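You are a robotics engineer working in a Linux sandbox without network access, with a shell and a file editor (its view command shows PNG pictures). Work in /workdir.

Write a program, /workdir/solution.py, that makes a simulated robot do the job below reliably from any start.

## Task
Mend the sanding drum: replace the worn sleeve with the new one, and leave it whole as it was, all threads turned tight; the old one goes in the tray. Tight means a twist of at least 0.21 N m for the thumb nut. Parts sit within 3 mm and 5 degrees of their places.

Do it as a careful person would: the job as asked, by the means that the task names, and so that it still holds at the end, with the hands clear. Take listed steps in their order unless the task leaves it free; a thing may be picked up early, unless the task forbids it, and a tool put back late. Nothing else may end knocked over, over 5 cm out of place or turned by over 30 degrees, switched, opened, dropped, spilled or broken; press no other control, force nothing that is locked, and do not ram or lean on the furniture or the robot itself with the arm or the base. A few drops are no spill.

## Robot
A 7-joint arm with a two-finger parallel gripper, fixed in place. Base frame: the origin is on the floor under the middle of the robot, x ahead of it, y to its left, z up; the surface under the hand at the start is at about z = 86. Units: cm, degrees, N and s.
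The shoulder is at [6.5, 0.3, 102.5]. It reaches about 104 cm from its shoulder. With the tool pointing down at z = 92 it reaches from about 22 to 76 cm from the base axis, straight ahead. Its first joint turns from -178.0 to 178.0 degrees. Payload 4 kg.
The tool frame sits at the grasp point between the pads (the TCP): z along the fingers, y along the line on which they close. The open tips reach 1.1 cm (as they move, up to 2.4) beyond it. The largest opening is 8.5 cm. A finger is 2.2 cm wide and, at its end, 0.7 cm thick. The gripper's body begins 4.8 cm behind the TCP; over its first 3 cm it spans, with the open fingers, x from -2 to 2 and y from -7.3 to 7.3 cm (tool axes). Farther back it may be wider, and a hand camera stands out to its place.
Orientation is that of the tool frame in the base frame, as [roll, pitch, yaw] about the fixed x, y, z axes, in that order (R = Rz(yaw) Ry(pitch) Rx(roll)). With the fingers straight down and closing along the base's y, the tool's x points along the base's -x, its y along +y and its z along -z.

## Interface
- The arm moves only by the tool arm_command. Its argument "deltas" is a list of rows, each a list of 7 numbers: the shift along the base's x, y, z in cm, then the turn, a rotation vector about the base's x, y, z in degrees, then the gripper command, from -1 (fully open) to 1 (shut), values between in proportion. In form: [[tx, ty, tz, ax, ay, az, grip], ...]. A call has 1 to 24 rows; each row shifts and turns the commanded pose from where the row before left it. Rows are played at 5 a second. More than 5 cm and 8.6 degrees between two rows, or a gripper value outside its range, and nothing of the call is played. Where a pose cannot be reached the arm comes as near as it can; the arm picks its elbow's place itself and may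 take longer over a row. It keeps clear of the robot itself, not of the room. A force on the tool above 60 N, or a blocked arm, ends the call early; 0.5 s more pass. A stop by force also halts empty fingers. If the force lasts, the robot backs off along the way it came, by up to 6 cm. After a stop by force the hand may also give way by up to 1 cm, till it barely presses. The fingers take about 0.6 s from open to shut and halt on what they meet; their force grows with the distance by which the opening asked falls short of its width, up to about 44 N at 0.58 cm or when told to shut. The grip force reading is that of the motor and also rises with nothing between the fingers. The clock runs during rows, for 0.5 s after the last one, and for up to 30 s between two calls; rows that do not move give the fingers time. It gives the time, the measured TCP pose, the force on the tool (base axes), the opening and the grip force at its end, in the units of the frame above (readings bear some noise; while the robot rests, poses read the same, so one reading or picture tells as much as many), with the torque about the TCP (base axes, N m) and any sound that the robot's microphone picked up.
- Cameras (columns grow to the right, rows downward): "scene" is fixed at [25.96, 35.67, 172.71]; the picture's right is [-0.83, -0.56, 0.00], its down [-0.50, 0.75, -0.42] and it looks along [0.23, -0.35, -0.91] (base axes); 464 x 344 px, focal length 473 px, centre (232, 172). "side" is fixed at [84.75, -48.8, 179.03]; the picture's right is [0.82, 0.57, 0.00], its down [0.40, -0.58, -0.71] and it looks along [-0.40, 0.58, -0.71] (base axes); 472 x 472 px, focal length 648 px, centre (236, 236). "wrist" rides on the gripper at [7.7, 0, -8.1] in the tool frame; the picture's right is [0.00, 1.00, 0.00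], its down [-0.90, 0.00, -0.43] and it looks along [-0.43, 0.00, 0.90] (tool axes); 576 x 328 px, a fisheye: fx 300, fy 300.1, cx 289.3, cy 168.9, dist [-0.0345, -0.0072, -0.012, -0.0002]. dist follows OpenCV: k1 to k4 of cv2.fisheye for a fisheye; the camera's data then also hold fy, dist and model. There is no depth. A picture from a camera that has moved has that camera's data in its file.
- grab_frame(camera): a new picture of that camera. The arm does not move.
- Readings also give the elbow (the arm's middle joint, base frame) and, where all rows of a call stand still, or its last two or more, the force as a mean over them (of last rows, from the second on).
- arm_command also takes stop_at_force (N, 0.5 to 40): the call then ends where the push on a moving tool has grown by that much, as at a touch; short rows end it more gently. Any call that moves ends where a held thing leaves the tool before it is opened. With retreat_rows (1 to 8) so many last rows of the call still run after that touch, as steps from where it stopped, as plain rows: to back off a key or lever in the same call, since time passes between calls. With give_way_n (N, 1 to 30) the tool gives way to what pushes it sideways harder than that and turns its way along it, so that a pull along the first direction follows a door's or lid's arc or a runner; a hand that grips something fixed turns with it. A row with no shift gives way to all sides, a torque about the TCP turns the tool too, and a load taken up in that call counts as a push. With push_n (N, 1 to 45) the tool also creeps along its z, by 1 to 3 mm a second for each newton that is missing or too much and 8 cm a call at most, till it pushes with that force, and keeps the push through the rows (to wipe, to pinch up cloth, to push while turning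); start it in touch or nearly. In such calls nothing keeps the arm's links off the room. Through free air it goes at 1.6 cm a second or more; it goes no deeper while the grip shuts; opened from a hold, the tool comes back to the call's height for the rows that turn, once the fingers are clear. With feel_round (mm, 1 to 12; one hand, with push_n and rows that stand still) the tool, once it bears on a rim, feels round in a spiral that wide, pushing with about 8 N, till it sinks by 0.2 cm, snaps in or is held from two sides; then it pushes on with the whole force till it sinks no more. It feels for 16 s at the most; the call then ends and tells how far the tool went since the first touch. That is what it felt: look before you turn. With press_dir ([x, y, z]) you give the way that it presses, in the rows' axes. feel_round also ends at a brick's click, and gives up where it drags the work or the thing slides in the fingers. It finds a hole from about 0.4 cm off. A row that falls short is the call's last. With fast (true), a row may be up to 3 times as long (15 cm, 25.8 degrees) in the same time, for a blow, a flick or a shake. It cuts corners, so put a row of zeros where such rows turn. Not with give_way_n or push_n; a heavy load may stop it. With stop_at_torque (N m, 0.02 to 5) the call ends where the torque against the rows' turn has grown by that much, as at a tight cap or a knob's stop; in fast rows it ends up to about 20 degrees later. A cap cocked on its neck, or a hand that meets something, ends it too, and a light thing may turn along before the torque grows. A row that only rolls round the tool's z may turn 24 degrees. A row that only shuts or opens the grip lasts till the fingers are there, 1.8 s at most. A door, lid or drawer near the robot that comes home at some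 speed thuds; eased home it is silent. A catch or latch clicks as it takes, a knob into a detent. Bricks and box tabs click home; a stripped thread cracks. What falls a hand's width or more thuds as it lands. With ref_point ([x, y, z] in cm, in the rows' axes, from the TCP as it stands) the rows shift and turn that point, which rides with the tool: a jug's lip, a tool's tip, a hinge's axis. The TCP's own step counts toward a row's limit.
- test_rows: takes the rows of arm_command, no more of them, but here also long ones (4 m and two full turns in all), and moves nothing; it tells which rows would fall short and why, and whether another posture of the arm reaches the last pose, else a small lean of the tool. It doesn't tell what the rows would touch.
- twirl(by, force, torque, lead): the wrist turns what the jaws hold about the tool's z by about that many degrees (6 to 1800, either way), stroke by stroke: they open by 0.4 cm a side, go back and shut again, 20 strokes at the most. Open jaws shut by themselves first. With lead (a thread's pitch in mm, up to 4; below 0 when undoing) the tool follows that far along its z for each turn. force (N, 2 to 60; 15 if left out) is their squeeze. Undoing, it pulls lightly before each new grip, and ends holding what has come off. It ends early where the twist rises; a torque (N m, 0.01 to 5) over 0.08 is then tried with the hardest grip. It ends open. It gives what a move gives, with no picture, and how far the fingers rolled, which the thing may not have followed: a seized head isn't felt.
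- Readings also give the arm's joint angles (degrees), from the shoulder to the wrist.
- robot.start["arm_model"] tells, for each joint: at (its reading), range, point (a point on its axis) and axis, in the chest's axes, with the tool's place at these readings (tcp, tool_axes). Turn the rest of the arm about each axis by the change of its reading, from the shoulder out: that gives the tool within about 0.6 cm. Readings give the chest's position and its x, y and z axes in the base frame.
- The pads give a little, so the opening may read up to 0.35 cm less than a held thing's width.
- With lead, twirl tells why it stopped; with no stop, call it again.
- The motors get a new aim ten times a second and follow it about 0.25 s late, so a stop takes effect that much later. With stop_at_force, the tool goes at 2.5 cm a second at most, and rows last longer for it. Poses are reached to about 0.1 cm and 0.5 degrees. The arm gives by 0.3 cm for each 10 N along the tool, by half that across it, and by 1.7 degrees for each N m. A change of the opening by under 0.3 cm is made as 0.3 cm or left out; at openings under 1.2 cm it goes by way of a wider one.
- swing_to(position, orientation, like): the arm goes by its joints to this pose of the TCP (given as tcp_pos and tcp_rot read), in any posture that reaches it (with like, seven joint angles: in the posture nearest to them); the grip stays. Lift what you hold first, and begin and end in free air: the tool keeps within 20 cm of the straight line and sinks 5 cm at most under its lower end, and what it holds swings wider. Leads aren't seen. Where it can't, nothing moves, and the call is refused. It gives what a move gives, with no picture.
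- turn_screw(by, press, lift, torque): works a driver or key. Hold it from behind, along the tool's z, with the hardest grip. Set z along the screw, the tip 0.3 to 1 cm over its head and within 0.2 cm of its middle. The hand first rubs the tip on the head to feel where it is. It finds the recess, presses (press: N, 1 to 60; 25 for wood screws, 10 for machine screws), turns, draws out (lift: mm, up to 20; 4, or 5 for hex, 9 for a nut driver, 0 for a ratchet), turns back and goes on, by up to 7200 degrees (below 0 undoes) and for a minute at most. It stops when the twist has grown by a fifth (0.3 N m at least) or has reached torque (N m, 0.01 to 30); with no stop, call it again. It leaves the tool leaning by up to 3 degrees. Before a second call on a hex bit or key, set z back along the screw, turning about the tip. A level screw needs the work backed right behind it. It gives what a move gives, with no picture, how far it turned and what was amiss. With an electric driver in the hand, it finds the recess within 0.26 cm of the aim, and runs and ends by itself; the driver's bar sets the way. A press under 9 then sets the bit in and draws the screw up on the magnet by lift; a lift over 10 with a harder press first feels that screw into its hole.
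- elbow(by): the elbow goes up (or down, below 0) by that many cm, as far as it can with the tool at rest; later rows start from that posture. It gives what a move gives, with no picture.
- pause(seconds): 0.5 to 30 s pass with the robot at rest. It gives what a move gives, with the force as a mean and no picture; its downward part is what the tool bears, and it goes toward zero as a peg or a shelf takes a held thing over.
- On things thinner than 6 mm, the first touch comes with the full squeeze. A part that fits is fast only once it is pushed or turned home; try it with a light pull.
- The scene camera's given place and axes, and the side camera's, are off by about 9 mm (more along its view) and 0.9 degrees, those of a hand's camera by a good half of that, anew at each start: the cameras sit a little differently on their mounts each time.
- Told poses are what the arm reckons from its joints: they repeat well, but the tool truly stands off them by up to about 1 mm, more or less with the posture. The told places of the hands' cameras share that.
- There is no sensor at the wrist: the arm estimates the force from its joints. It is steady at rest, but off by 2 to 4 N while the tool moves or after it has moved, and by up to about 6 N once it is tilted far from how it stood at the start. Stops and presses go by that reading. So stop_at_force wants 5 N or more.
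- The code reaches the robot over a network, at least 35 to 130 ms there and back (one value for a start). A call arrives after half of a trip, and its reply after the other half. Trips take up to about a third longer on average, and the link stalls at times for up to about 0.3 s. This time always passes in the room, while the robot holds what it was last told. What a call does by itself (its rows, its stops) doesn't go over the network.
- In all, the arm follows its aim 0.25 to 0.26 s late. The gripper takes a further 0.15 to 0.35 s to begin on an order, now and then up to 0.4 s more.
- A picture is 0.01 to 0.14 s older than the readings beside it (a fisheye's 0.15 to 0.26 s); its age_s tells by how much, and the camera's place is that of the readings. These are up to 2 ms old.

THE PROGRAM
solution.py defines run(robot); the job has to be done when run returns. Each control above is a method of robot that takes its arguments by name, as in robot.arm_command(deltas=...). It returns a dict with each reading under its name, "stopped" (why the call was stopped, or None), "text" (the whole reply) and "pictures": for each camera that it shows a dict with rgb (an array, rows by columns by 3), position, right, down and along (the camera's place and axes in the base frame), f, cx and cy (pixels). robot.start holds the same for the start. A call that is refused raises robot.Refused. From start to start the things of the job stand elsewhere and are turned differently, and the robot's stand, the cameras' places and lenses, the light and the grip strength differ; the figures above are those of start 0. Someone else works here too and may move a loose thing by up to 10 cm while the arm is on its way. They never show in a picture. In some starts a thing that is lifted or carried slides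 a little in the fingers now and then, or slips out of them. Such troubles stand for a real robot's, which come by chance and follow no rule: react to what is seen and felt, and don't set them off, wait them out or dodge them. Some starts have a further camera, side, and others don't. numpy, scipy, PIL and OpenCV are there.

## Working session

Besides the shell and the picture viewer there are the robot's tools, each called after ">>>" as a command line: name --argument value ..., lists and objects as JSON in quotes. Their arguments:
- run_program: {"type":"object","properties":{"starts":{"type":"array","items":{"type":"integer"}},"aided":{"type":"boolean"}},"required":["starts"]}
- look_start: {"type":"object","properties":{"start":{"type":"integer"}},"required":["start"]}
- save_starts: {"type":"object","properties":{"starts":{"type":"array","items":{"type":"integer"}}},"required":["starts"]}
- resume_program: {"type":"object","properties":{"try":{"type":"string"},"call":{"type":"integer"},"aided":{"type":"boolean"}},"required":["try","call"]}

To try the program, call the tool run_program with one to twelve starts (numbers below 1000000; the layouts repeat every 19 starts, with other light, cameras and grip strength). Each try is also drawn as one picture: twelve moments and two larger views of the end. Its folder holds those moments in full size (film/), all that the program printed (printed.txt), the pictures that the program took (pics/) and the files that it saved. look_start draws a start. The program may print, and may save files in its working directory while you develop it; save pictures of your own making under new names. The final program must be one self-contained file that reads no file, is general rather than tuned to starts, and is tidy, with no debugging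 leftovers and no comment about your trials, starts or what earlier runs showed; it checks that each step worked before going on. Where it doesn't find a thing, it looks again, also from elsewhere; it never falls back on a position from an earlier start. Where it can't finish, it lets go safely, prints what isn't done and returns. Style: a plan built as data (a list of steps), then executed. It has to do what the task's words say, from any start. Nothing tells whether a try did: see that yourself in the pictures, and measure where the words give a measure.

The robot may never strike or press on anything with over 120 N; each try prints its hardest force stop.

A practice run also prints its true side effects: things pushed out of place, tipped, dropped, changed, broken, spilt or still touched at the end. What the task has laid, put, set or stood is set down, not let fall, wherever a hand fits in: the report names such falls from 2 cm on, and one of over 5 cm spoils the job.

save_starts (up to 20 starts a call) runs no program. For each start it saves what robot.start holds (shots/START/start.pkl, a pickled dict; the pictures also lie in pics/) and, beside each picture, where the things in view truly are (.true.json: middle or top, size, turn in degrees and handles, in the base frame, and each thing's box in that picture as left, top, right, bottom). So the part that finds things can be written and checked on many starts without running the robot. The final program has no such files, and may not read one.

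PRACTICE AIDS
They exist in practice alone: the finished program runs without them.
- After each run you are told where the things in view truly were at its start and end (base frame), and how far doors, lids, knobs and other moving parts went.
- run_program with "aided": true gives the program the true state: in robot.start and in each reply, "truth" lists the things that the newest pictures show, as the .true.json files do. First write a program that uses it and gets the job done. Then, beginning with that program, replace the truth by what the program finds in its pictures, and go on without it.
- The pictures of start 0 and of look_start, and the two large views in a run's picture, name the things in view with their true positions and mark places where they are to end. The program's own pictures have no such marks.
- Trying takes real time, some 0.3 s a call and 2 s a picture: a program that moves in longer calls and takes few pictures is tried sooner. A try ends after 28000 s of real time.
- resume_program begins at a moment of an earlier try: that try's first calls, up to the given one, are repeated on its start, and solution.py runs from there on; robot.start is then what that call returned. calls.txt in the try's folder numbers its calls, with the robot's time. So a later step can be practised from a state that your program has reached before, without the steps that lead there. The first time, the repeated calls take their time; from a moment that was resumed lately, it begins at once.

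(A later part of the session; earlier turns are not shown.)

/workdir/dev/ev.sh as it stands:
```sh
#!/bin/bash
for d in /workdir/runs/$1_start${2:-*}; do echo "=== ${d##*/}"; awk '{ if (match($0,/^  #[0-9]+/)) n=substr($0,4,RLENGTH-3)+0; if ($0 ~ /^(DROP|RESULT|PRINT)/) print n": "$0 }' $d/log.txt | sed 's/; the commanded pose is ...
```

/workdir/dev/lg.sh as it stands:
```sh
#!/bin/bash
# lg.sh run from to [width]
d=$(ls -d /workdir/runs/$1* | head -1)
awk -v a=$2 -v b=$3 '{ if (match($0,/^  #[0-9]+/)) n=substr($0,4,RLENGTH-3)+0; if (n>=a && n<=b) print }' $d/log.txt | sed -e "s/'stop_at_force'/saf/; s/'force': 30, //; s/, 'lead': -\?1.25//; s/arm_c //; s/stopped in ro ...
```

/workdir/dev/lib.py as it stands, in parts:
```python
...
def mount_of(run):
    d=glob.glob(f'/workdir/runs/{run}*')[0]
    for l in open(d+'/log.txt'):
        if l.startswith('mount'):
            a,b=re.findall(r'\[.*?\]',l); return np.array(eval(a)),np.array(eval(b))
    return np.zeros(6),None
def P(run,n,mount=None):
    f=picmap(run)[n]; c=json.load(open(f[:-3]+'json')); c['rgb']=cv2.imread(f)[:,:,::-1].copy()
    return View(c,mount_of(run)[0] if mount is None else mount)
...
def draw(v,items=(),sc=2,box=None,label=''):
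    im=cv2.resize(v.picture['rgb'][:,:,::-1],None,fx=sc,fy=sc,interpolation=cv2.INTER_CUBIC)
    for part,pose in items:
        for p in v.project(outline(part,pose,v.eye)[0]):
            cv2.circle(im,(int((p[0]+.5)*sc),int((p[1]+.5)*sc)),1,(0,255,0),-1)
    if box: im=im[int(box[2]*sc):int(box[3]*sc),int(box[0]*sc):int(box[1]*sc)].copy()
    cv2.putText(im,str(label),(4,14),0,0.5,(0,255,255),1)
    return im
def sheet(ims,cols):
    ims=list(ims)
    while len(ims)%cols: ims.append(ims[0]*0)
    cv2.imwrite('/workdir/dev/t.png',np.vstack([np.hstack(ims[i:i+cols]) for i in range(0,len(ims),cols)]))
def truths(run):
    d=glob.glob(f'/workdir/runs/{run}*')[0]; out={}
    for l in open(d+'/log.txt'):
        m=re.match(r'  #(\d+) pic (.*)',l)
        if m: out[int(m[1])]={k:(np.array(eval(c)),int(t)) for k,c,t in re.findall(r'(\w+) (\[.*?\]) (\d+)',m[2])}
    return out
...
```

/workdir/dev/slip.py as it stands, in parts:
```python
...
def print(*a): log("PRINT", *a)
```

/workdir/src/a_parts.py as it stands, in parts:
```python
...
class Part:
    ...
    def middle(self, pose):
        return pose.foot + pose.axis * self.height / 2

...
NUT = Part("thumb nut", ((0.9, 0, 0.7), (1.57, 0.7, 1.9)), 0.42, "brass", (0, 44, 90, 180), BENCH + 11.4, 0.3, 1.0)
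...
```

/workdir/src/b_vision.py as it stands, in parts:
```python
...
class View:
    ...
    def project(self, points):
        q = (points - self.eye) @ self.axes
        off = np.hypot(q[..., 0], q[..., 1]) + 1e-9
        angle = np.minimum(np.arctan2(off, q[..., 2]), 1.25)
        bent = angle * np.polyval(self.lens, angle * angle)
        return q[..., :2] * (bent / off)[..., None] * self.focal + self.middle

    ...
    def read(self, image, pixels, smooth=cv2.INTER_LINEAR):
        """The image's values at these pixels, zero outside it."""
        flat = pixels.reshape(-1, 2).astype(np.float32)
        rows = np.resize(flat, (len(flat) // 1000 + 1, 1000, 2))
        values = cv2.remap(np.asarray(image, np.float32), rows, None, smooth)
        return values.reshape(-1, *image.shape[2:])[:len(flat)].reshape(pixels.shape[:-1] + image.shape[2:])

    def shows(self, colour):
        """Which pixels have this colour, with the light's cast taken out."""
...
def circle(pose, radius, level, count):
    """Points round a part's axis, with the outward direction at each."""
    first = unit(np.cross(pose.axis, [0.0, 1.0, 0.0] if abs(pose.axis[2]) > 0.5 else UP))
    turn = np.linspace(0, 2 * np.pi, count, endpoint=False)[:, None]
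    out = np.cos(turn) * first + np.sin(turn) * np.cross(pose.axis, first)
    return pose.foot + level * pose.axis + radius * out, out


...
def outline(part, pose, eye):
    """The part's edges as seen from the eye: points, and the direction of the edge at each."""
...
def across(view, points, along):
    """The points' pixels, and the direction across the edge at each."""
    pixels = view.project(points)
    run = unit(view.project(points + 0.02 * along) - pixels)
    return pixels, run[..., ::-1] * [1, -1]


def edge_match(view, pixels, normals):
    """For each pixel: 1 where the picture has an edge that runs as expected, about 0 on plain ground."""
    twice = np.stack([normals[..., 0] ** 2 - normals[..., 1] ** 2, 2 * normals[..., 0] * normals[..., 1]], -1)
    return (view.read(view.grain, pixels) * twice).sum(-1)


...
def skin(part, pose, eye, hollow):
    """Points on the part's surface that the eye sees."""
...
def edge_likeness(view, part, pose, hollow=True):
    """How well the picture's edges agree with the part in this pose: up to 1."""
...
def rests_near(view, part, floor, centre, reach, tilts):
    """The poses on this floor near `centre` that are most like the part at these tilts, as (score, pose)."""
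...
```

>>> run_program --starts '[19,20,21,22,24,25,26,27,28,29,30,31]' --aided true

```text
start 19: the program ran to its end; ended at 1078 s after 431 calls; force stops 0; side effects: drum worn was dropped, not set down; picture: runs/018_start19/film.png
truly, at the start (base frame, cm): new sleeve middle [58.3, 21.5, 88.5], turned -117.0 degrees; pressure plate middle [52.4, 8.0, 95.6], turned -90.0 degrees; blue collar middle [52.4, 8.0, 96.8], turned -90.0 degrees; thumb nut middle [52.4, 8.0, 98.3], turned -90.0 degrees; worn sleeve middle [52.4, 8.0, 92.5], turned -90.0 degrees; drum scrap top [45.7, 23.3, 86.4], turned -92.0 degrees; vice jaw middle [38.4, -15.0, 93.0], slid to 0.0 (shut 0.0, open 8.0); vice screw bar middle [30.9, -15.0, 90.6], turned to 0.0 degrees (shut 0.0, open 200.0)
truly, at the end (base frame, cm): new sleeve middle [58.4, 21.5, 88.5], turned -117.0 degrees; pressure plate middle [56.8, -3.6, 86.6], turned -134.0 degrees; blue collar middle [56.8, -11.4, 86.5], turned -4.0 degrees; thumb nut middle [51.3, 36.1, 86.9], turned 68.0 degrees; worn sleeve middle [63.2, 36.2, 88.8], turned -135.0 degrees; drum scrap top [45.6, 23.3, 86.4], turned -92.0 degrees; tray middle [45.6, 23.3, 87.2], turned -92.0 degrees; open wax tin middle [70.0, 0.0, 87.1], turned -90.0 degrees; pencil middle [65.5, 23.0, 86.4], turned -85.0 degrees; vice jaw middle [38.4, -15.0, 93.0], slid to 0.0 (shut 0.0, open 8.0); vice screw bar middle [30.9, -15.0, 90.6], turned to 0.0 degrees (shut 0.0, open 200.0); sanding disc middle [87.6, 19.0, 99.0], turned to 0.0 degrees (shut 0.0, open 360.0); pine offcut middle [67.1, 40.0, 87.0], turned -79.0 degrees; finishing sponge middle [73.0, -23.0, 87.6]; wooden mallet middle [81.0, -8.0, 89.0], turned 2.0 degrees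; dowel pin middle [77.0, 40.6, 89.4], turned -90.0 degrees
truly, parts that move: vice jaw slides from 0 (shut) to 80 (open) mm: 0 at the start, 0 to 0 on the way, 0 at the end; vice screw bar turns from 0 (shut) to 200 (open) degrees: 0 at the start, 0 to 0 on the way, 0 at the end; sanding disc turns from 0 (shut) to 360 (open) degrees: 0 at the start, 0 to 0 on the way, 0 at the end; sander switch turns from -10 (shut) to 10 (open) degrees: -10 at the start, -10 to -10 on the way, -10 at the end

start 20: the program ran to its end; ended at 716 s after 391 calls; force stops 0; side effects: none; picture: runs/018_start20/film.png
truly, at the start (base frame, cm): new sleeve middle [57.6, 21.3, 88.5], turned -60.0 degrees; pressure plate middle [52.4, 13.0, 95.6], turned -90.0 degrees; blue collar middle [52.4, 13.0, 96.8], turned -90.0 degrees; thumb nut middle [52.4, 13.0, 98.3], turned -90.0 degrees; worn sleeve middle [52.4, 13.0, 92.5], turned -90.0 degrees; drum scrap top [44.8, 22.4, 86.4], turned -89.0 degrees; vice jaw middle [38.4, -10.0, 93.0], slid to 0.0 (shut 0.0, open 8.0); vice screw bar middle [30.9, -10.0, 90.6], turned to 0.0 degrees (shut 0.0, open 200.0); finishing sponge middle [73.0, -18.0, 87.6]; open wax tin middle [70.0, 5.0, 87.1], turned -90.0 degrees
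truly, at the end (base frame, cm): new sleeve middle [52.4, 13.0, 92.5], turned -83.0 degrees; pressure plate middle [52.3, 13.0, 95.6], turned -112.0 degrees; blue collar middle [55.3, 30.1, 86.5], turned -91.0 degrees; thumb nut middle [49.8, 35.0, 86.9], turned -96.0 degrees; worn sleeve middle [44.7, 22.2, 88.9], turned -75.0 degrees; drum scrap top [44.8, 22.4, 86.4], turned -89.0 degrees; tray middle [44.8, 22.4, 87.2], turned -89.0 degrees; open wax tin middle [70.0, 5.0, 87.1], turned -90.0 degrees; pencil middle [65.5, 28.0, 86.4], turned -85.0 degrees; vice jaw middle [38.4, -10.0, 93.0], slid to 0.0 (shut 0.0, open 8.0); vice screw bar middle [30.9, -10.0, 90.6], turned to 0.0 degrees (shut 0.0, open 200.0); sanding disc middle [87.6, 24.0, 99.0], turned to 0.0 degrees (shut 0.0, open 360.0); pine offcut middle [67.0, 45.0, 87.0], turned -80.0 degrees; finishing sponge middle [73.0, -18.0, 87.6]; wooden mallet middle [81.0, -3.0, 89.0], turned 2.0 degrees
truly, parts that move: vice jaw slides from 0 (shut) to 80 (open) mm: 0 at the start, 0 to 0 on the way, 0 at the end; vice screw bar turns from 0 (shut) to 200 (open) degrees: 0 at the start, 0 to 0 on the way, 0 at the end; sanding disc turns from 0 (shut) to 360 (open) degrees: 0 at the start, 0 to 0 on the way, 0 at the end; sander switch turns from -10 (shut) to 10 (open) degrees: -10 at the start, -10 to -10 on the way, -10 at the end

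start 21: the program ran to its end; ended at 2139 s after 671 calls; force stops 0; side effects: drum worn was dropped, not set down; picture: runs/018_start21/film.png
truly, at the start (base frame, cm): new sleeve middle [54.1, 12.4, 88.5], turned 177.0 degrees; pressure plate middle [62.4, 3.0, 95.6], turned -90.0 degrees; blue collar middle [62.4, 3.0, 96.8], turned -90.0 degrees; thumb nut middle [62.4, 3.0, 98.3], turned -90.0 degrees; worn sleeve middle [62.4, 3.0, 92.5], turned -90.0 degrees; drum scrap top [65.7, 17.9, 86.4], turned -67.0 degrees; vice jaw middle [48.4, -20.0, 93.0], slid to 0.0 (shut 0.0, open 8.0); vice screw bar middle [40.9, -20.0, 90.6], turned to 0.0 degrees (shut 0.0, open 200.0)
truly, at the end (base frame, cm): new sleeve middle [53.6, 12.6, 88.5], turned 175.0 degrees; pressure plate middle [67.5, -10.1, 86.6], turned -118.0 degrees; blue collar middle [57.5, 26.8, 86.5], turned -81.0 degrees; thumb nut middle [53.9, 19.1, 86.9], turned 144.0 degrees; worn sleeve middle [59.6, 10.6, 88.8], turned -140.0 degrees; drum scrap top [65.7, 17.9, 86.4], turned -67.0 degrees; tray middle [65.7, 17.9, 87.2], turned -67.0 degrees; open wax tin middle [80.0, -5.0, 87.1], turned -90.0 degrees; pencil middle [75.5, 18.0, 86.4], turned -85.0 degrees; vice jaw middle [48.4, -20.0, 93.0], slid to 0.0 (shut 0.0, open 8.0); vice screw bar middle [40.9, -20.0, 90.6], turned to 0.0 degrees (shut 0.0, open 200.0); pine offcut middle [77.0, 35.0, 87.0], turned -80.0 degrees; finishing sponge middle [83.0, -28.0, 87.6]; wooden mallet middle [91.0, -13.0, 89.0], turned 2.0 degrees; dowel pin middle [87.0, 35.6, 89.4], turned -90.0 degrees; dowel pin middle [85.8, 37.7, 89.4], turned -90.0 degrees
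truly, parts that move: vice jaw slides from 0 (shut) to 80 (open) mm: 0 at the start, 0 to 0 on the way, 0 at the end; vice screw bar turns from 0 (shut) to 200 (open) degrees: 0 at the start, 0 to 0 on the way, 0 at the end; sanding disc turns from 0 (shut) to 360 (open) degrees: 0 at the start, 0 to 0 on the way, 0 at the end; sander switch turns from -10 (shut) to 10 (open) degrees: -10 at the start, -10 to -10 on the way, -10 at the end

start 22: the program ran to its end; ended at 197 s after 128 calls; force stops 0; side effects: none; picture: runs/018_start22/film.png
truly, at the start (base frame, cm): new sleeve middle [38.6, 9.2, 88.5], turned -175.0 degrees; pressure plate middle [47.4, 13.0, 95.6], turned -90.0 degrees; blue collar middle [47.4, 13.0, 96.8], turned -90.0 degrees; thumb nut middle [47.4, 13.0, 98.3], turned -90.0 degrees; worn sleeve middle [47.4, 13.0, 92.5], turned -90.0 degrees; drum scrap top [48.2, 27.9, 86.4], turned 72.0 degrees; tray middle [48.2, 27.9, 87.2], turned 72.0 degrees; pencil middle [60.5, 28.0, 86.4], turned -85.0 degrees
truly, at the end (base frame, cm): new sleeve middle [38.6, 9.2, 88.5], turned -175.0 degrees; pressure plate middle [47.4, 13.0, 95.6], turned -90.0 degrees; blue collar middle [47.4, 13.0, 96.8], turned -90.0 degrees; thumb nut middle [47.4, 13.0, 98.3], turned -90.0 degrees; worn sleeve middle [47.4, 13.0, 92.5], turned -90.0 degrees; drum scrap top [48.2, 27.9, 86.4], turned 72.0 degrees; tray middle [48.2, 27.9, 87.2], turned 72.0 degrees; open wax tin middle [65.0, 5.0, 87.1], turned -90.0 degrees; pencil middle [60.5, 28.0, 86.4], turned -85.0 degrees; vice jaw middle [33.4, -10.0, 93.0], slid to 0.0 (shut 0.0, open 8.0); vice screw bar middle [25.9, -10.0, 90.6], turned to 0.0 degrees (shut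 0.0, open 200.0); sander switch middle [79.5, 10.0, 91.5], turned to -10.0 degrees (shut -10.0, open 10.0); sanding disc middle [82.6, 24.0, 99.0], turned to 0.0 degrees (shut 0.0, open 360.0); pine offcut middle [62.0, 45.0, 87.0], turned -80.0 degrees; finishing sponge middle [68.0, -18.0, 87.6]; wooden mallet middle [76.0, -3.0, 89.0], turned 2.0 degrees
truly, parts that move: sander switch turns from -10 (shut) to 10 (open) degrees: -10 at the start, -10 to -10 on the way, -10 at the end; sanding disc turns from 0 (shut) to 360 (open) degrees: 0 at the start, 0 to 0 on the way, 0 at the end; vice jaw slides from 0 (shut) to 80 (open) mm: 0 at the start, 0 to 0 on the way, 0 at the end; vice screw bar turns from 0 (shut) to 200 (open) degrees: 0 at the start, 0 to 0 on the way, 0 at the end

start 24: the program ran to its end; ended at 896 s after 405 calls; force stops 0; side effects: none; picture: runs/018_start24/film.png
truly, at the start (base frame, cm): new sleeve middle [72.7, 21.1, 88.5], turned 167.0 degrees; pressure plate middle [67.4, 3.0, 95.6], turned -90.0 degrees; blue collar middle [67.4, 3.0, 96.8], turned -90.0 degrees; thumb nut middle [67.4, 3.0, 98.3], turned -90.0 degrees; worn sleeve middle [67.4, 3.0, 92.5], turned -90.0 degrees; drum scrap top [60.4, 14.9, 86.4], turned -97.0 degrees; tray middle [60.4, 14.9, 87.2], turned -97.0 degrees; vice screw bar middle [45.9, -20.0, 90.6], turned to 0.0 degrees (shut 0.0, open 200.0); vice jaw middle [53.4, -20.0, 93.0], slid to 0.0 (shut 0.0, open 8.0)
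truly, at the end (base frame, cm): new sleeve middle [67.4, 3.0, 92.5], turned 153.0 degrees; pressure plate middle [67.4, 3.0, 95.6], turned -109.0 degrees; blue collar middle [67.4, 3.1, 96.8], turned -173.0 degrees; thumb nut middle [67.4, 3.0, 98.3], turned 40.0 degrees; worn sleeve middle [60.7, 14.7, 88.9], turned -108.0 degrees; drum scrap top [60.4, 14.9, 86.4], turned -97.0 degrees; tray middle [60.4, 14.9, 87.2], turned -97.0 degrees; vice jaw middle [53.4, -20.0, 93.0], slid to 0.0 (shut 0.0, open 8.0); open wax tin middle [85.0, -5.0, 87.1], turned -90.0 degrees; pencil middle [80.5, 18.0, 86.4], turned -85.0 degrees; sander switch middle [99.5, 0.0, 91.5], turned to -10.0 degrees (shut -10.0, open 10.0); sanding disc middle [102.5, 14.0, 99.0], turned to 0.0 degrees (shut 0.0, open 360.0)
truly, parts that move: vice screw bar turns from 0 (shut) to 200 (open) degrees: 0 at the start, 0 to 0 on the way, 0 at the end; vice jaw slides from 0 (shut) to 80 (open) mm: 0 at the start, 0 to 0 on the way, 0 at the end; sanding disc turns from 0 (shut) to 360 (open) degrees: 0 at the start, 0 to 0 on the way, 0 at the end; sander switch turns from -10 (shut) to 10 (open) degrees: -10 at the start, -10 to -10 on the way, -10 at the end

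start 25: the program ran to its end; ended at 904 s after 427 calls; force stops 0; side effects: none; picture: runs/018_start25/film.png
truly, at the start (base frame, cm): new sleeve middle [71.8, 17.2, 88.5], turned 67.0 degrees; pressure plate middle [67.4, -2.0, 95.6], turned -90.0 degrees; blue collar middle [67.4, -2.0, 96.8], turned -90.0 degrees; thumb nut middle [67.4, -2.0, 98.3], turned -90.0 degrees; worn sleeve middle [67.4, -2.0, 92.5], turned -90.0 degrees; drum scrap top [59.2, 12.5, 86.4], turned -90.0 degrees; vice screw bar middle [45.9, -25.0, 90.6], turned to 0.0 degrees (shut 0.0, open 200.0); vice jaw middle [53.4, -25.0, 93.0], slid to 0.0 (shut 0.0, open 8.0)
truly, at the end (base frame, cm): new sleeve middle [67.4, -2.0, 92.5], turned 22.0 degrees; pressure plate middle [67.4, -2.1, 95.6], turned -115.0 degrees; blue collar middle [67.5, -2.0, 96.8], turned -115.0 degrees; thumb nut middle [67.4, -2.0, 98.3], turned 164.0 degrees; worn sleeve middle [59.6, 13.2, 88.9], turned -89.0 degrees; drum scrap top [59.4, 13.4, 86.4], turned -95.0 degrees; tray middle [59.4, 13.4, 87.2], turned -95.0 degrees; vice jaw middle [53.4, -25.0, 93.0], slid to 0.0 (shut 0.0, open 8.0); open wax tin middle [85.0, -10.0, 87.1], turned -90.0 degrees; pencil middle [80.5, 13.0, 86.4], turned -85.0 degrees; vice screw bar middle [45.9, -25.0, 90.6], turned to 0.0 degrees (shut 0.0, open 200.0); sander switch middle [99.5, -5.0, 91.5], turned to -10.0 degrees (shut -10.0, open 10.0); sanding disc middle [102.6, 9.0, 99.0], turned to 0.0 degrees (shut 0.0, open 360.0)
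truly, parts that move: vice screw bar turns from 0 (shut) to 200 (open) degrees: 0 at the start, 0 to 0 on the way, 0 at the end; vice jaw slides from 0 (shut) to 80 (open) mm: 0 at the start, 0 to 0 on the way, 0 at the end; sanding disc turns from 0 (shut) to 360 (open) degrees: 0 at the start, 0 to 0 on the way, 0 at the end; sander switch turns from -10 (shut) to 10 (open) degrees: -10 at the start, -10 to -10 on the way, -10 at the end

start 26: the program ran to its end; ended at 1032 s after 496 calls; force stops 0; side effects: none; picture: runs/018_start26/film.png
truly, at the start (base frame, cm): new sleeve middle [62.7, 20.8, 88.5], turned 180.0 degrees; pressure plate middle [57.4, 8.0, 95.6], turned -90.0 degrees; blue collar middle [57.4, 8.0, 96.8], turned -90.0 degrees; thumb nut middle [57.4, 8.0, 98.3], turned -90.0 degrees; worn sleeve middle [57.4, 8.0, 92.5], turned -90.0 degrees; drum scrap top [50.9, 22.8, 86.4], turned -75.0 degrees; vice jaw middle [43.4, -15.0, 93.0], slid to 0.0 (shut 0.0, open 8.0); vice screw bar middle [35.9, -15.0, 90.6], turned to 0.0 degrees (shut 0.0, open 200.0)
truly, at the end (base frame, cm): new sleeve middle [57.4, 8.0, 92.5], turned -178.0 degrees; pressure plate middle [57.4, 8.0, 95.6], turned -157.0 degrees; blue collar middle [57.4, 8.0, 96.8], turned -95.0 degrees; thumb nut middle [57.4, 8.0, 98.3], turned -159.0 degrees; worn sleeve middle [51.1, 22.7, 88.9], turned -88.0 degrees; drum scrap top [50.9, 22.8, 86.4], turned -75.0 degrees; tray middle [50.9, 22.8, 87.2], turned -75.0 degrees; vice jaw middle [43.4, -15.0, 93.0], slid to 0.0 (shut 0.0, open 8.0); open wax tin middle [75.0, 0.0, 87.1], turned -90.0 degrees; pencil middle [70.5, 23.0, 86.4], turned -85.0 degrees; vice screw bar middle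 [35.9, -15.0, 90.6], turned to 0.0 degrees (shut 0.0, open 200.0); sander switch middle [89.5, 5.0, 91.5], turned to -10.0 degrees (shut -10.0, open 10.0); sanding disc middle [92.6, 19.0, 99.0], turned to 0.0 degrees (shut 0.0, open 360.0)
truly, parts that move: vice jaw slides from 0 (shut) to 80 (open) mm: 0 at the start, 0 to 0 on the way, 0 at the end; vice screw bar turns from 0 (shut) to 200 (open) degrees: 0 at the start, 0 to 0 on the way, 0 at the end; sanding disc turns from 0 (shut) to 360 (open) degrees: 0 at the start, 0 to 0 on the way, 0 at the end; sander switch turns from -10 (shut) to 10 (open) degrees: -10 at the start, -10 to -10 on the way, -10 at the end

start 27: the program ran to its end; ended at 961 s after 405 calls; force stops 0; side effects: drum worn on the floor; drum worn was dropped, not set down; picture: runs/018_start27/film.png
truly, at the start (base frame, cm): new sleeve middle [72.9, 23.9, 88.5], turned 24.0 degrees; pressure plate middle [67.4, 13.0, 95.6], turned -90.0 degrees; blue collar middle [67.4, 13.0, 96.8], turned -90.0 degrees; thumb nut middle [67.4, 13.0, 98.3], turned -90.0 degrees; worn sleeve middle [67.4, 13.0, 92.5], turned -90.0 degrees; drum scrap top [61.6, 28.7, 86.4], turned -79.0 degrees; vice screw bar middle [45.9, -10.0, 90.6], turned to 0.0 degrees (shut 0.0, open 200.0); vice jaw middle [53.4, -10.0, 93.0], slid to 0.0 (shut 0.0, open 8.0)
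truly, at the end (base frame, cm): new sleeve middle [72.9, 23.9, 88.5], turned 24.0 degrees; pressure plate middle [62.0, 2.9, 86.6], turned 21.0 degrees; blue collar middle [57.9, 12.5, 86.5], turned 45.0 degrees; thumb nut middle [69.9, 1.4, 86.9], turned 151.0 degrees; worn sleeve middle [54.5, -16.3, 2.7], turned -100.0 degrees; drum scrap top [61.5, 28.7, 86.4], turned -79.0 degrees; tray middle [61.5, 28.7, 87.2], turned -79.0 degrees; open wax tin middle [85.0, 5.0, 87.1], turned -90.0 degrees; pencil middle [80.5, 28.0, 86.4], turned -85.0 degrees; vice jaw middle [53.4, -10.0, 93.0], slid to 0.0 (shut 0.0, open 8.0); vice screw bar middle [45.9, -10.0, 90.6], turned to 0.0 degrees (shut 0.0, open 200.0); sander switch middle [99.5, 10.0, 91.5], turned to -10.0 degrees (shut -10.0, open 10.0); sanding disc middle [102.6, 24.0, 99.0], turned to 0.0 degrees (shut 0.0, open 360.0); pine offcut middle [82.0, 45.0, 87.0], turned -80.0 degrees; finishing sponge middle [88.0, -18.0, 87.6]; wooden mallet middle [96.0, -3.0, 89.0], turned 2.0 degrees
truly, parts that move: vice screw bar turns from 0 (shut) to 200 (open) degrees: 0 at the start, 0 to 0 on the way, 0 at the end; vice jaw slides from 0 (shut) to 80 (open) mm: 0 at the start, 0 to 0 on the way, 0 at the end; sander switch turns from -10 (shut) to 10 (open) degrees: -10 at the start, -10 to -10 on the way, -10 at the end; sanding disc turns from 0 (shut) to 360 (open) degrees: 0 at the start, 0 to 0 on the way, 0 at the end

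start 28: the program ran to its end; ended at 1022 s after 436 calls; force stops 0; side effects: drum worn was dropped, not set down; picture: runs/018_start28/film.png
truly, at the start (base frame, cm): new sleeve middle [58.9, 13.2, 88.5], turned 64.0 degrees; pressure plate middle [52.4, 3.0, 95.6], turned -90.0 degrees; blue collar middle [52.4, 3.0, 96.8], turned -90.0 degrees; thumb nut middle [52.4, 3.0, 98.3], turned -90.0 degrees; worn sleeve middle [52.4, 3.0, 92.5], turned -90.0 degrees; drum scrap top [47.4, 12.7, 86.4], turned -95.0 degrees; vice jaw middle [38.4, -20.0, 93.0], slid to 0.0 (shut 0.0, open 8.0); vice screw bar middle [30.9, -20.0, 90.6], turned to 0.0 degrees (shut 0.0, open 200.0); tray middle [47.4, 12.7, 87.2], turned -95.0 degrees
truly, at the end (base frame, cm): new sleeve middle [59.0, 13.2, 88.5], turned 64.0 degrees; pressure plate middle [57.5, -10.5, 86.6], turned -120.0 degrees; blue collar middle [58.1, 23.0, 86.5], turned -100.0 degrees; thumb nut middle [50.6, 22.9, 86.9], turned 55.0 degrees; worn sleeve middle [54.7, 13.2, 90.7], turned -73.0 degrees; drum scrap top [47.3, 12.7, 86.4], turned -95.0 degrees; tray middle [47.3, 12.7, 87.2], turned -95.0 degrees; open wax tin middle [70.0, -5.0, 87.1], turned -90.0 degrees; pencil middle [65.5, 18.0, 86.4], turned -85.0 degrees; vice jaw middle [38.4, -20.0, 93.0], slid to 0.0 (shut 0.0, open 8.0); vice screw bar middle [30.9, -20.0, 90.6], turned to 0.0 degrees (shut 0.0, open 200.0); sanding disc middle [87.6, 14.0, 99.0], turned to 0.0 degrees (shut 0.0, open 360.0); pine offcut middle [67.0, 35.0, 87.0], turned -80.0 degrees; finishing sponge middle [73.0, -28.0, 87.6]; wooden mallet middle [81.0, -13.0, 89.0], turned 2.0 degrees
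truly, parts that move: vice jaw slides from 0 (shut) to 80 (open) mm: 0 at the start, 0 to 0 on the way, 0 at the end; vice screw bar turns from 0 (shut) to 200 (open) degrees: 0 at the start, 0 to 0 on the way, 0 at the end; sanding disc turns from 0 (shut) to 360 (open) degrees: 0 at the start, 0 to 0 on the way, 0 at the end; sander switch turns from -10 (shut) to 10 (open) degrees: -10 at the start, -10 to -10 on the way, -10 at the end

start 29: the program ran to its end; ended at 1287 s after 515 calls; force stops 0; side effects: drum worn was dropped, not set down; picture: runs/018_start29/film.png
truly, at the start (base frame, cm): new sleeve middle [59.3, 21.9, 88.5], turned -95.0 degrees; pressure plate middle [52.4, 8.0, 95.6], turned -90.0 degrees; blue collar middle [52.4, 8.0, 96.8], turned -90.0 degrees; thumb nut middle [52.4, 8.0, 98.3], turned -90.0 degrees; worn sleeve middle [52.4, 8.0, 92.5], turned -90.0 degrees; drum scrap top [46.6, 26.0, 86.4], turned -114.0 degrees; vice jaw middle [38.4, -15.0, 93.0], slid to 0.0 (shut 0.0, open 8.0); vice screw bar middle [30.9, -15.0, 90.6], turned to 0.0 degrees (shut 0.0, open 200.0); finishing sponge middle [73.0, -23.0, 87.6]; open wax tin middle [70.0, 0.0, 87.1], turned -90.0 degrees
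truly, at the end (base frame, cm): new sleeve middle [59.7, 22.4, 88.5], turned -96.0 degrees; pressure plate middle [57.9, -9.0, 86.6], turned -110.0 degrees; blue collar middle [58.7, 30.2, 86.5], turned 51.0 degrees; thumb nut middle [51.4, -2.2, 87.3], turned 15.0 degrees; worn sleeve middle [54.0, 19.9, 88.5], turned -2.0 degrees; drum scrap top [45.8, 22.1, 86.4], turned -95.0 degrees; vice jaw middle [38.4, -15.0, 93.0], slid to 0.0 (shut 0.0, open 8.0); vice screw bar middle [30.9, -15.0, 90.6], turned to 0.0 degrees (shut 0.0, open 200.0); finishing sponge middle [73.0, -23.0, 87.6]; open wax tin middle [70.0, 0.0, 87.1], turned -90.0 degrees
truly, parts that move: vice jaw slides from 0 (shut) to 80 (open) mm: 0 at the start, 0 to 0 on the way, 0 at the end; vice screw bar turns from 0 (shut) to 200 (open) degrees: 0 at the start, 0 to 0 on the way, 0 at the end; sanding disc turns from 0 (shut) to 360 (open) degrees: 0 at the start, 0 to 0 on the way, 0 at the end; sander switch turns from -10 (shut) to 10 (open) degrees: -10 at the start, -10 to -10 on the way, -10 at the end

start 30: the program ran to its end; ended at 1154 s after 551 calls; force stops 0; side effects: none; picture: runs/018_start30/film.png
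truly, at the start (base frame, cm): new sleeve middle [67.6, 14.7, 88.5], turned 17.0 degrees; pressure plate middle [57.4, 13.0, 95.6], turned -90.0 degrees; blue collar middle [57.4, 13.0, 96.8], turned -90.0 degrees; thumb nut middle [57.4, 13.0, 98.3], turned -90.0 degrees; worn sleeve middle [57.4, 13.0, 92.5], turned -90.0 degrees; drum scrap top [56.0, 28.4, 86.4], turned -83.0 degrees; vice jaw middle [43.4, -10.0, 93.0], slid to 0.0 (shut 0.0, open 8.0); vice screw bar middle [35.9, -10.0, 90.6], turned to 0.0 degrees (shut 0.0, open 200.0); tray middle [56.0, 28.4, 87.2], turned -83.0 degrees
truly, at the end (base frame, cm): new sleeve middle [57.4, 13.0, 92.5], turned -142.0 degrees; pressure plate middle [57.4, 13.0, 95.6], turned -20.0 degrees; blue collar middle [57.5, 13.0, 96.8], turned 84.0 degrees; thumb nut middle [57.4, 13.0, 98.3], turned -128.0 degrees; worn sleeve middle [56.1, 28.5, 88.9], turned -149.0 degrees; drum scrap top [56.0, 28.4, 86.4], turned -83.0 degrees; tray middle [56.0, 28.4, 87.2], turned -83.0 degrees; vice jaw middle [43.4, -10.0, 93.0], slid to 0.0 (shut 0.0, open 8.0); open wax tin middle [75.0, 5.0, 87.1], turned -90.0 degrees; pencil middle [70.5, 28.0, 86.4], turned -85.0 degrees; vice screw bar middle [35.9, -10.0, 90.6], turned to 0.0 degrees (shut 0.0, open 200.0); sander switch middle [89.5, 10.0, 91.5], turned to -10.0 degrees (shut -10.0, open 10.0); sanding disc middle [92.6, 24.0, 99.0], turned to 0.0 degrees (shut 0.0, open 360.0)
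truly, parts that move: vice jaw slides from 0 (shut) to 80 (open) mm: 0 at the start, 0 to 0 on the way, 0 at the end; vice screw bar turns from 0 (shut) to 200 (open) degrees: 0 at the start, 0 to 0 on the way, 0 at the end; sander switch turns from -10 (shut) to 10 (open) degrees: -10 at the start, -10 to -10 on the way, -10 at the end; sanding disc turns from 0 (shut) to 360 (open) degrees: 0 at the start, 0 to 0 on the way, 0 at the end

start 31: the program ran to its end; ended at 908 s after 420 calls; force stops 0; side effects: none; picture: runs/018_start31/film.png
truly, at the start (base frame, cm): new sleeve middle [51.0, 28.4, 88.5], turned 92.0 degrees; pressure plate middle [52.4, 3.0, 95.6], turned -90.0 degrees; blue collar middle [52.4, 3.0, 96.8], turned -90.0 degrees; thumb nut middle [52.4, 3.0, 98.3], turned -90.0 degrees; worn sleeve middle [52.4, 3.0, 92.5], turned -90.0 degrees; drum scrap top [45.1, 17.1, 86.4], turned -82.0 degrees; vice jaw middle [38.4, -20.0, 93.0], slid to 0.0 (shut 0.0, open 8.0); vice screw bar middle [30.9, -20.0, 90.6], turned to 0.0 degrees (shut 0.0, open 200.0); finishing sponge middle [73.0, -28.0, 87.6]; open wax tin middle [70.0, -5.0, 87.1], turned -90.0 degrees
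truly, at the end (base frame, cm): new sleeve middle [51.0, 28.4, 88.5], turned 92.0 degrees; pressure plate middle [64.3, 2.8, 86.6], turned 24.0 degrees; blue collar middle [55.9, 19.4, 86.5], turned -25.0 degrees; thumb nut middle [55.5, -9.1, 86.9], turned -146.0 degrees; worn sleeve middle [57.4, -17.1, 88.5], turned -171.0 degrees; drum scrap top [45.1, 17.1, 86.4], turned -82.0 degrees; vice jaw middle [38.4, -20.0, 93.0], slid to 0.0 (shut 0.0, open 8.0); open wax tin middle [70.0, -5.0, 87.1], turned -90.0 degrees; finishing sponge middle [73.0, -28.0, 87.6]; vice screw bar middle [30.9, -20.0, 90.6], turned to 0.0 degrees (shut 0.0, open 200.0); sander switch middle [84.5, 0.0, 91.5], turned to -10.0 degrees (shut -10.0, open 10.0); wooden mallet middle [81.0, -13.0, 89.0], turned 2.0 degrees; steel dish middle [90.0, -27.0, 87.8], turned -90.0 degrees; tray middle [45.1, 17.1, 87.2], turned -82.0 degrees; pencil middle [65.5, 18.0, 86.4], turned -85.0 degrees; sanding disc middle [87.6, 14.0, 99.0], turned to 0.0 degrees (shut 0.0, open 360.0)
truly, parts that move: vice jaw slides from 0 (shut) to 80 (open) mm: 0 at the start, 0 to 0 on the way, 0 at the end; vice screw bar turns from 0 (shut) to 200 (open) degrees: 0 at the start, 0 to 0 on the way, 0 at the end; sanding disc turns from 0 (shut) to 360 (open) degrees: 0 at the start, 0 to 0 on the way, 0 at the end; sander switch turns from -10 (shut) to 10 (open) degrees: -10 at the start, -10 to -10 on the way, -10 at the end
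```

```bash
cd /workdir && dev/ev.sh 018 '*' 12
```

```text
=== 018_start19
117: DROP blue collar [ -2.25 -11.27  19.29]
189: DROP worn sleeve [-6.57 15.23 18.4 ]
233: DROP worn sleeve [-0.43 18.01 27.46]
4 358: put the worn sleeve in the tray: the fingers did not close on the worn sleeve
431: Not done: put the worn sleeve in the tray; put on the new sleeve; put back the pressure plate; put back the blue collar; star
=== 018_start20
193: DROP new sleeve [5.28 8.23 8.13]
6 260: put back the pressure plate: the pressure plate is not seated
391: Not done: put back the pressure plate; put back the blue collar; start the thumb nut on its thread; turn the thumb nut tight;
=== 018_start21
178: DROP worn sleeve [ 1.02  4.4  19.42]
287: put the worn sleeve in the tray: the worn sleeve is not to be seen within reach
405: put the worn sleeve in the tray: (out of reach)
511: put the worn sleeve in the tray: the fingers did not close on the worn sleeve
2 562: put the worn sleeve in the tray: the worn sleeve is not to be seen within reach
671: Not done: put the worn sleeve in the tray; put on the new sleeve; put back the pressure plate; put back the blue collar; star
=== 018_start22
6 22: find the drum: the thumb nut was not made out from close by
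128: Not done: find the drum; find the tray and the new sleeve; take off the thumb nut; take off the blue collar; take off the pre
=== 018_start24
89: DROP thumb nut [ 0.58 -5.07 19.12]
267: DROP blue collar [-8.32 -9.67 15.39]
405: The drum is mended.
=== 018_start25
86: DROP thumb nut [-1.49  9.43 19.3 ]
175: DROP pressure plate [-3.37 27.53 16.33]
288: DROP blue collar [  1.13 -11.13   8.11]
427: The drum is mended.
=== 018_start26
148: take off the pressure plate: (stopped in row 4: the held thing left the tool)
219: DROP new sleeve [ 3.06  7.5  19.06]
276: DROP pressure plate [-7.47 -8.87 13.55]
312: DROP pressure plate [-2.93 23.41 19.18]
397: start the thumb nut on its thread: the thumb nut has turned in the fingers
496: The drum is mended.
=== 018_start27
178: DROP worn sleeve [-5.49 15.57 10.21]
227: put the worn sleeve in the tray: the tray is not in sight
261: put the worn sleeve in the tray: (stopped in row 24: the held thing left the tool)
3 342: put the worn sleeve in the tray: the fingers did not close on the worn sleeve
405: Not done: put the worn sleeve in the tray; put on the new sleeve; put back the pressure plate; put back the blue collar; star
=== 018_start28
179: DROP worn sleeve [-5.18  9.61 13.25]
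237: DROP worn sleeve [-15.61  27.62  27.4 ]
272: DROP worn sleeve [ 4.84 10.09 27.28]
364: put the worn sleeve in the tray: the worn sleeve is not to be seen within reach
2 424: put the worn sleeve in the tray: the fingers did not close on the worn sleeve
436: Not done: put the worn sleeve in the tray; put on the new sleeve; put back the pressure plate; put back the blue collar; star
=== 018_start29
91: DROP thumb nut [-3.36 31.12 18.73]
2 110: take off the thumb nut: the fingers do not get round the thumb nut
182: DROP blue collar [-3.43 32.54 19.2 ]
270: DROP worn sleeve [-3.79  8.07 19.49]
396: put the worn sleeve in the tray: the worn sleeve is not to be seen within reach
4 457: put the worn sleeve in the tray: something is in the way
515: Not done: put the worn sleeve in the tray; put on the new sleeve; put back the pressure plate; put back the blue collar; star
=== 018_start30
117: DROP blue collar [  5.26 -24.29  19.23]
159: take off the pressure plate: the pressure plate has slipped out of the fingers
229: DROP new sleeve [10.1   1.71 19.04]
263: DROP new sleeve [-3.87 29.58 17.39]
292: put on the new sleeve: the new sleeve is no longer where it was
335: put back the pressure plate: (stopped in row 5: the held thing left the tool)
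352: put back the pressure plate: (stopped in row 21: the held thing left the tool)
387: put back the pressure plate: (stopped in row 5: the held thing left the tool)
551: The drum is mended.
=== 018_start31
117: DROP blue collar [ 5.52 18.4   9.04]
164: DROP pressure plate [ 7.91 10.62 19.39]
215: DROP worn sleeve [-4.24  8.22 19.44]
5 294: put the worn sleeve in the tray: the tray is not in sight
410: set down what is held: (it fell short)
420: Not done: put the worn sleeve in the tray; put on the new sleeve; put back the pressure plate; put back the blue collar; star
```

```bash
cd /workdir && dev/lg.sh 018_start22 0 24 150; cat dev/show.py; cd dev; python3 show.py 018_start22 4 0.55 4 6 8 10 12 14 16 18 20 22
```

```text
> find_drum wall 504
  #1 swing  t 7.5 [52.84, 12.58, 113.43] [180.0, -24.7, 15.0] F [0.6, -0.8, -0.5] Tz -0.07 gap 8.52 0.0 j3/7 -13.7 -1.7 el 144.31 
  #2  t 8.7 [52.83, 12.58, 113.43] [180.0, -24.7, 15.0] F [0.5, -0.8, -0.6] Tz -0.07 gap 8.52 0.0 j3/7 -13.7 -1.7 el 144.31 
  #3  t 9.9 [52.83, 12.59, 113.43] [180.0, -24.7, 15.0] F [0.5, -0.8, -0.7] Tz -0.08 gap 8.52 0.1 j3/7 -13.7 -1.7 el 144.31 
  #4 pic new [38.6, 9.2, 88.5] 0 pre [47.4, 13.0, 95.6] 0 blu [47.4, 13.0, 96.8] 0 thu [47.4, 13.0, 98.3] 0 y-90 wor [47.4, 13.0, 92.5] 0
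  #5  t 13.7 [44.58, 11.97, 113.37] [179.9, -25.3, 17.3] F [0.2, 1.0, 0.7] Tz -0.19 gap 8.52 0.0 j3/7 -13.4 2.5 el 144.41 
  #6 pic new [38.6, 9.2, 88.5] 0 pre [47.4, 13.0, 95.6] 0 blu [47.4, 13.0, 96.8] 0 thu [47.4, 13.0, 98.3] 0 y-90 wor [47.4, 13.0, 92.5] 0
  #7  t 16.1 [47.54, 13.02, 105.8] [179.8, 0.1, 17.2] F [0.0, -1.1, 0.2] Tz -0.05 gap 8.52 0.1 j3/7 -14.8 -4.7 el 142.37 
  #8 pic new [38.6, 9.2, 88.5] 0 pre [47.4, 13.0, 95.6] 0 blu [47.4, 13.0, 96.8] 0 thu [47.4, 13.0, 98.3] 0 y-90 wor [47.4, 13.0, 92.5] 0
  #9  t 20.7 [47.55, 12.99, 105.8] [-179.8, 0.0, -72.5] F [0.0, 0.1, -0.5] Tz -0.1 gap 8.52 0.1 j3/7 1.6 -89.2 el 142.69 
  #10 pic new [38.6, 9.2, 88.5] 0 pre [47.4, 13.0, 95.6] 0 blu [47.4, 13.0, 96.8] 0 thu [47.4, 13.0, 98.3] 0 y-90 wor [47.4, 13.0, 92.5] 0
  #11  t 22.4 [47.53, 12.96, 103.13] [-179.8, 0.0, -72.5] F [1.0, -0.4, 0.6] Tz -0.06 gap 8.52 0.0 j3/7 1.6 -89.2 el 142.49 
  #12 pic new [38.6, 9.2, 88.5] 0 pre [47.4, 13.0, 95.6] 0 blu [47.4, 13.0, 96.8] 0 thu [47.4, 13.0, 98.3] 0 y-90 wor [47.4, 13.0, 92.5] 0
  #13  t 27.0 [48.68, 9.16, 103.07] [-179.9, 0.1, 17.2] F [0.7, 0.3, -0.9] Tz -0.1 gap 8.52 0.0 j3/7 -15.5 0.3 el 142.19 
  #14 pic new [38.6, 9.2, 88.5] 0 pre [47.4, 13.0, 95.6] 0 blu [47.4, 13.0, 96.8] 0 thu [47.4, 13.0, 98.3] 0 y-90 wor [47.4, 13.0, 92.5] 0
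  #15  t 29.0 [46.25, 16.78, 103.07] [180.0, 0.2, 17.2] F [-0.9, -0.5, -0.5] Tz -0.03 gap 8.52 0.0 j3/7 -17.4 -10.9 el 142.21 
  #16 pic new [38.6, 9.2, 88.5] 0 pre [47.4, 13.0, 95.6] 0 blu [47.4, 13.0, 96.8] 0 thu [47.4, 13.0, 98.3] 0 y-90 wor [47.4, 13.0, 92.5] 0
  #17  t 33.3 [47.49, 13.01, 103.07] [179.9, 0.1, 107.2] F [0.5, 0.7, 0.2] Tz -0.03 gap 8.52 0.0 j3/7 -36.6 77.2 el 141.6 
  #18 pic new [38.6, 9.2, 88.5] 0 pre [47.4, 13.0, 95.6] 0 blu [47.4, 13.0, 96.8] 0 thu [47.4, 13.0, 98.3] 0 y-90 wor [47.4, 13.0, 92.5] 0
  #19  t 34.9 [47.45, 13.08, 105.81] [179.9, 0.1, 107.2] F [1.9, 0.1, -0.5] Tz -0.1 gap 8.52 0.0 j3/7 -36.8 77.9 el 141.82 
  #20 pic new [38.6, 9.2, 88.5] 0 pre [47.4, 13.0, 95.6] 0 blu [47.4, 13.0, 96.8] 0 thu [47.4, 13.0, 98.3] 0 y-90 wor [47.4, 13.0, 92.5] 0
  #21  t 39.1 [47.52, 13.01, 103.11] [-180.0, 0.0, 17.2] F [-0.5, 1.0, -0.5] Tz -0.11 gap 8.52 0.0 j3/7 -17.4 -5.6 el 142.21 
  #22 pic new [38.6, 9.2, 88.5] 0 pre [47.4, 13.0, 95.6] 0 blu [47.4, 13.0, 96.8] 0 thu [47.4, 13.0, 98.3] 0 y-90 wor [47.4, 13.0, 92.5] 0
PRINT find the drum: the thumb nut was not made out from close by
> find_drum wall 547
  #23 swing  t 41.0 [52.88, 12.51, 113.37] [179.8, -25.0, 15.2] F [-0.2, 0.5, -1.8] Tz -0.08 gap 8.52 0.1 j3/7 -16.6 -2.0 el 144.31 
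  #24  t 42.2 [52.85, 12.54, 113.39] [179.8, -25.0, 15.2] F [-0.2, 0.5, -1.8] Tz -0.09 gap 8.52 0.1 j3/7 -16.6 -2.0 el 144.31 
from lib import *
run=sys.argv[1]; cols=int(sys.argv[2]); sc=float(sys.argv[3])
sheet([draw(P(run,int(n),np.zeros(6)),sc=sc,label=n) for n in sys.argv[4:]],cols)
```

View /workdir/dev/t.png

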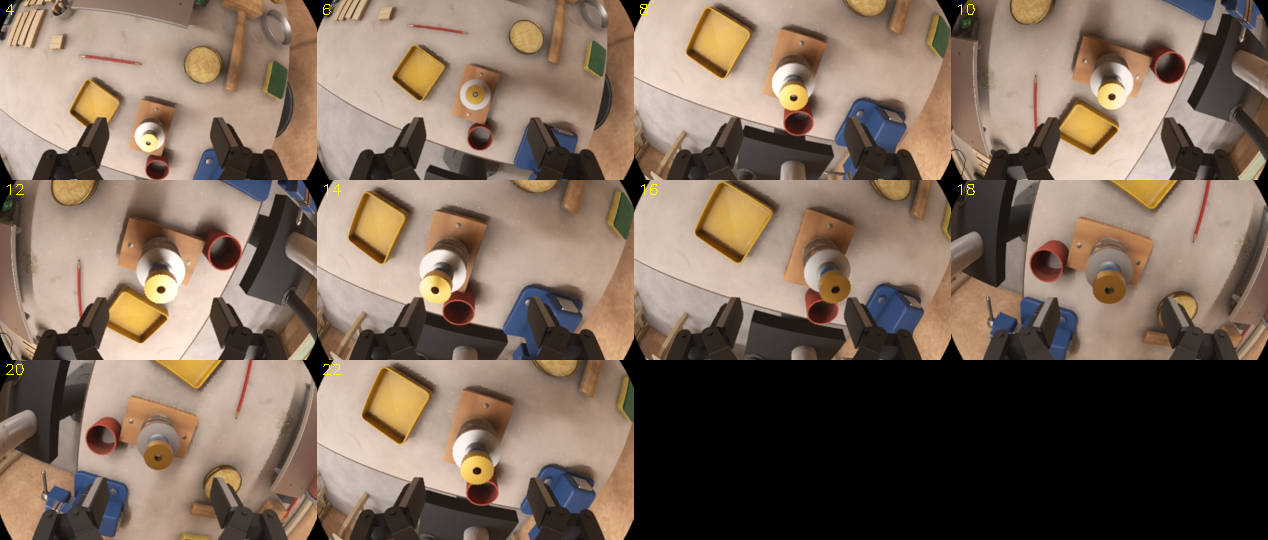

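```bash
cd /workdir/dev; python3 - <<'E'
from lib import *
ims=[]
for n in (8,10,12,14,16,18,20,22):
    v=P('018_start22',n,np.zeros(6)); g=np.array([47.5,13.0,NUT.seat])
    r=rests_near(v,NUT,NUT.seat,g,2.5,(0,))
    s,p=max(r,key=lambda f:edge_likeness(v,NUT,f[1]))
    px=v.project(skin(NUT,p,v.eye,True))
    hue=(np.degrees(np.arctan2(-v.tint[...,1],v.tint[...,0]))+60)%360-60; sat=np.hypot(v.tint[...,0],v.tint[...,1])
    print(n,round(s,2),round(edge_likeness(v,NUT,p),2),'col',v.read(v.shows('brass'),px).mean().round(2),'rgb',np.median(v.read(v.rgb,px),axis=0),'hue',np.percentile(v.read(hue,px),[15,50,85]),'sat',np.percentile(v.read(sat,px),[15,50,85]),'light',np.median(v.read(v.light,px)).round(2))
    c=v.project(NUT.middle(p)); box=(c[0]-50,c[0]+50,c[1]-50,c[1]+50)
    ims.append(draw(v,sc=1.6,box=np.round(box),label=n))
sheet([cv2.resize(i,(160,160)) for i in ims],8)
E
```

```text
8 0.48 0.48 col 0.87 rgb [248.79 204.23 108.5 ] hue [65.43 82.2  96.5 ] sat [0.11 0.44 0.62] light 0.14Traceback (most recent call last):
  File "<stdin>", line 11, in <module>
  File "/workdir/dev/lib.py", line 25, in draw
    if box: im=im[int(box[2]*sc):int(box[3]*sc),int(box[0]*sc):int(box[1]*sc)].copy()
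       ^^^
ValueError: The truth value of an array with more than one element is ambiguous. Use a.any() or a.all()
```

View /workdir/dev/t.png

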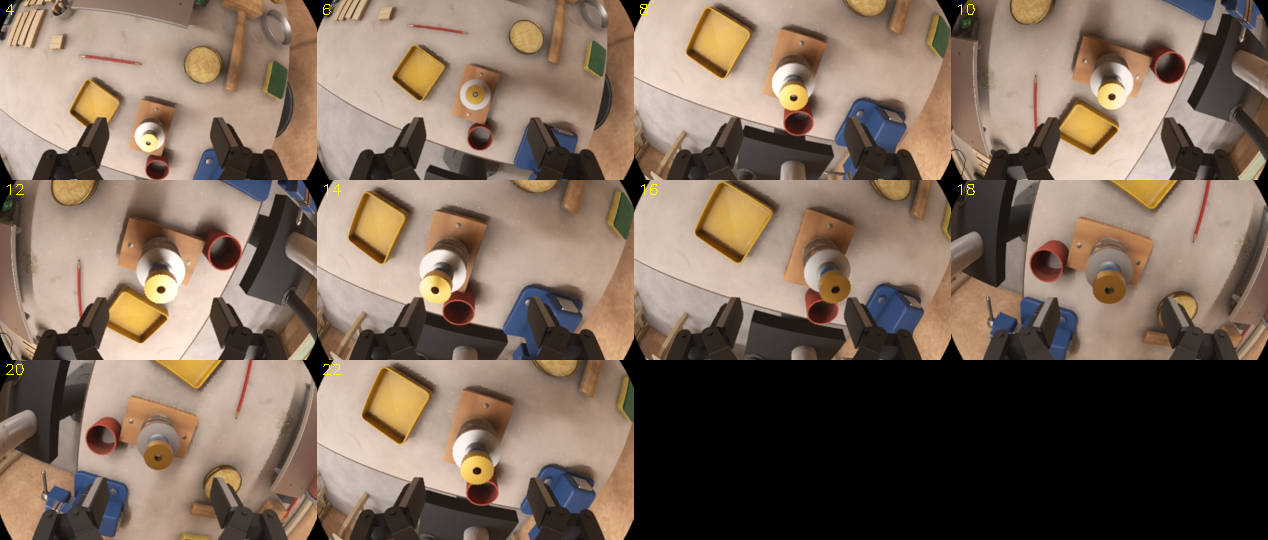

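```bash
cd /workdir/dev; cat > t20.py <<'E'
from lib import *
ims=[]
run=sys.argv[1]; m,ax=mount_of(run); T=truths(run)
for n in (8,10,12,14,16,18,20,22):
    v=P(run,n,np.zeros(6)); g=np.array([*T[n]['thu'][0][:2],NUT.seat])
    r=rests_near(v,NUT,NUT.seat,g,2.5,(0,))
    s,p=max(r,key=lambda f:edge_likeness(v,NUT,f[1]))
    px=v.project(skin(NUT,p,v.eye,True))
    print(n,round(s,2),round(edge_likeness(v,NUT,p),2),'col',v.read(v.shows('brass'),px).mean().round(2),'rgb',np.median(v.read(v.rgb,px),axis=0),p.foot-g)
    c=v.project(NUT.middle(p)); box=tuple(int(x) for x in (c[0]-40,c[0]+40,c[1]-40,c[1]+40))
    im=draw(v,sc=4,box=box,label=n)
    pts,al=outline(NUT,p,v.eye); pix,nor=across(v,pts,al); mt=edge_match(v,pix,nor)
    for q,k in zip(pix,mt): cv2.circle(im,(int((q[0]+.5-box[0])*4),int((q[1]+.5-box[2])*4)),1,(0,255,0) if k>0.5 else (0,0,255) if k<0.15 else (255,0,0),-1)
    ims.append(im)
sheet(ims,4)
E
python3 t20.py 018_start22
```

```text
8 0.48 0.48 col 0.87 rgb [248.79 204.23 108.5 ] [0.16 0.08 0.  ]
10 0.37 0.37 col 0.77 rgb [250.   223.75 167.31] [ 0.18 -0.43  0.  ]
12 0.31 0.31 col 0.82 rgb [254.12 240.47 184.21] [ 0.19 -0.51  0.  ]
14 0.34 0.34 col 0.76 rgb [239.16 211.68 148.23] [ 0.42 -0.33  0.  ]
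16 0.0 0.19 col 0.18 rgb [128.14  62.03  41.63] [-1.97  1.17  0.  ]
18 0.37 0.37 col 0.69 rgb [121.5   80.93  43.98] [-0.15  0.39  0.  ]
20 0.51 0.51 col 0.74 rgb [136.26  92.38  48.05] [-0.13  0.19  0.  ]
22 0.34 0.34 col 0.79 rgb [215.86 176.    89.14] [ 0.43 -0.09  0.  ]
```

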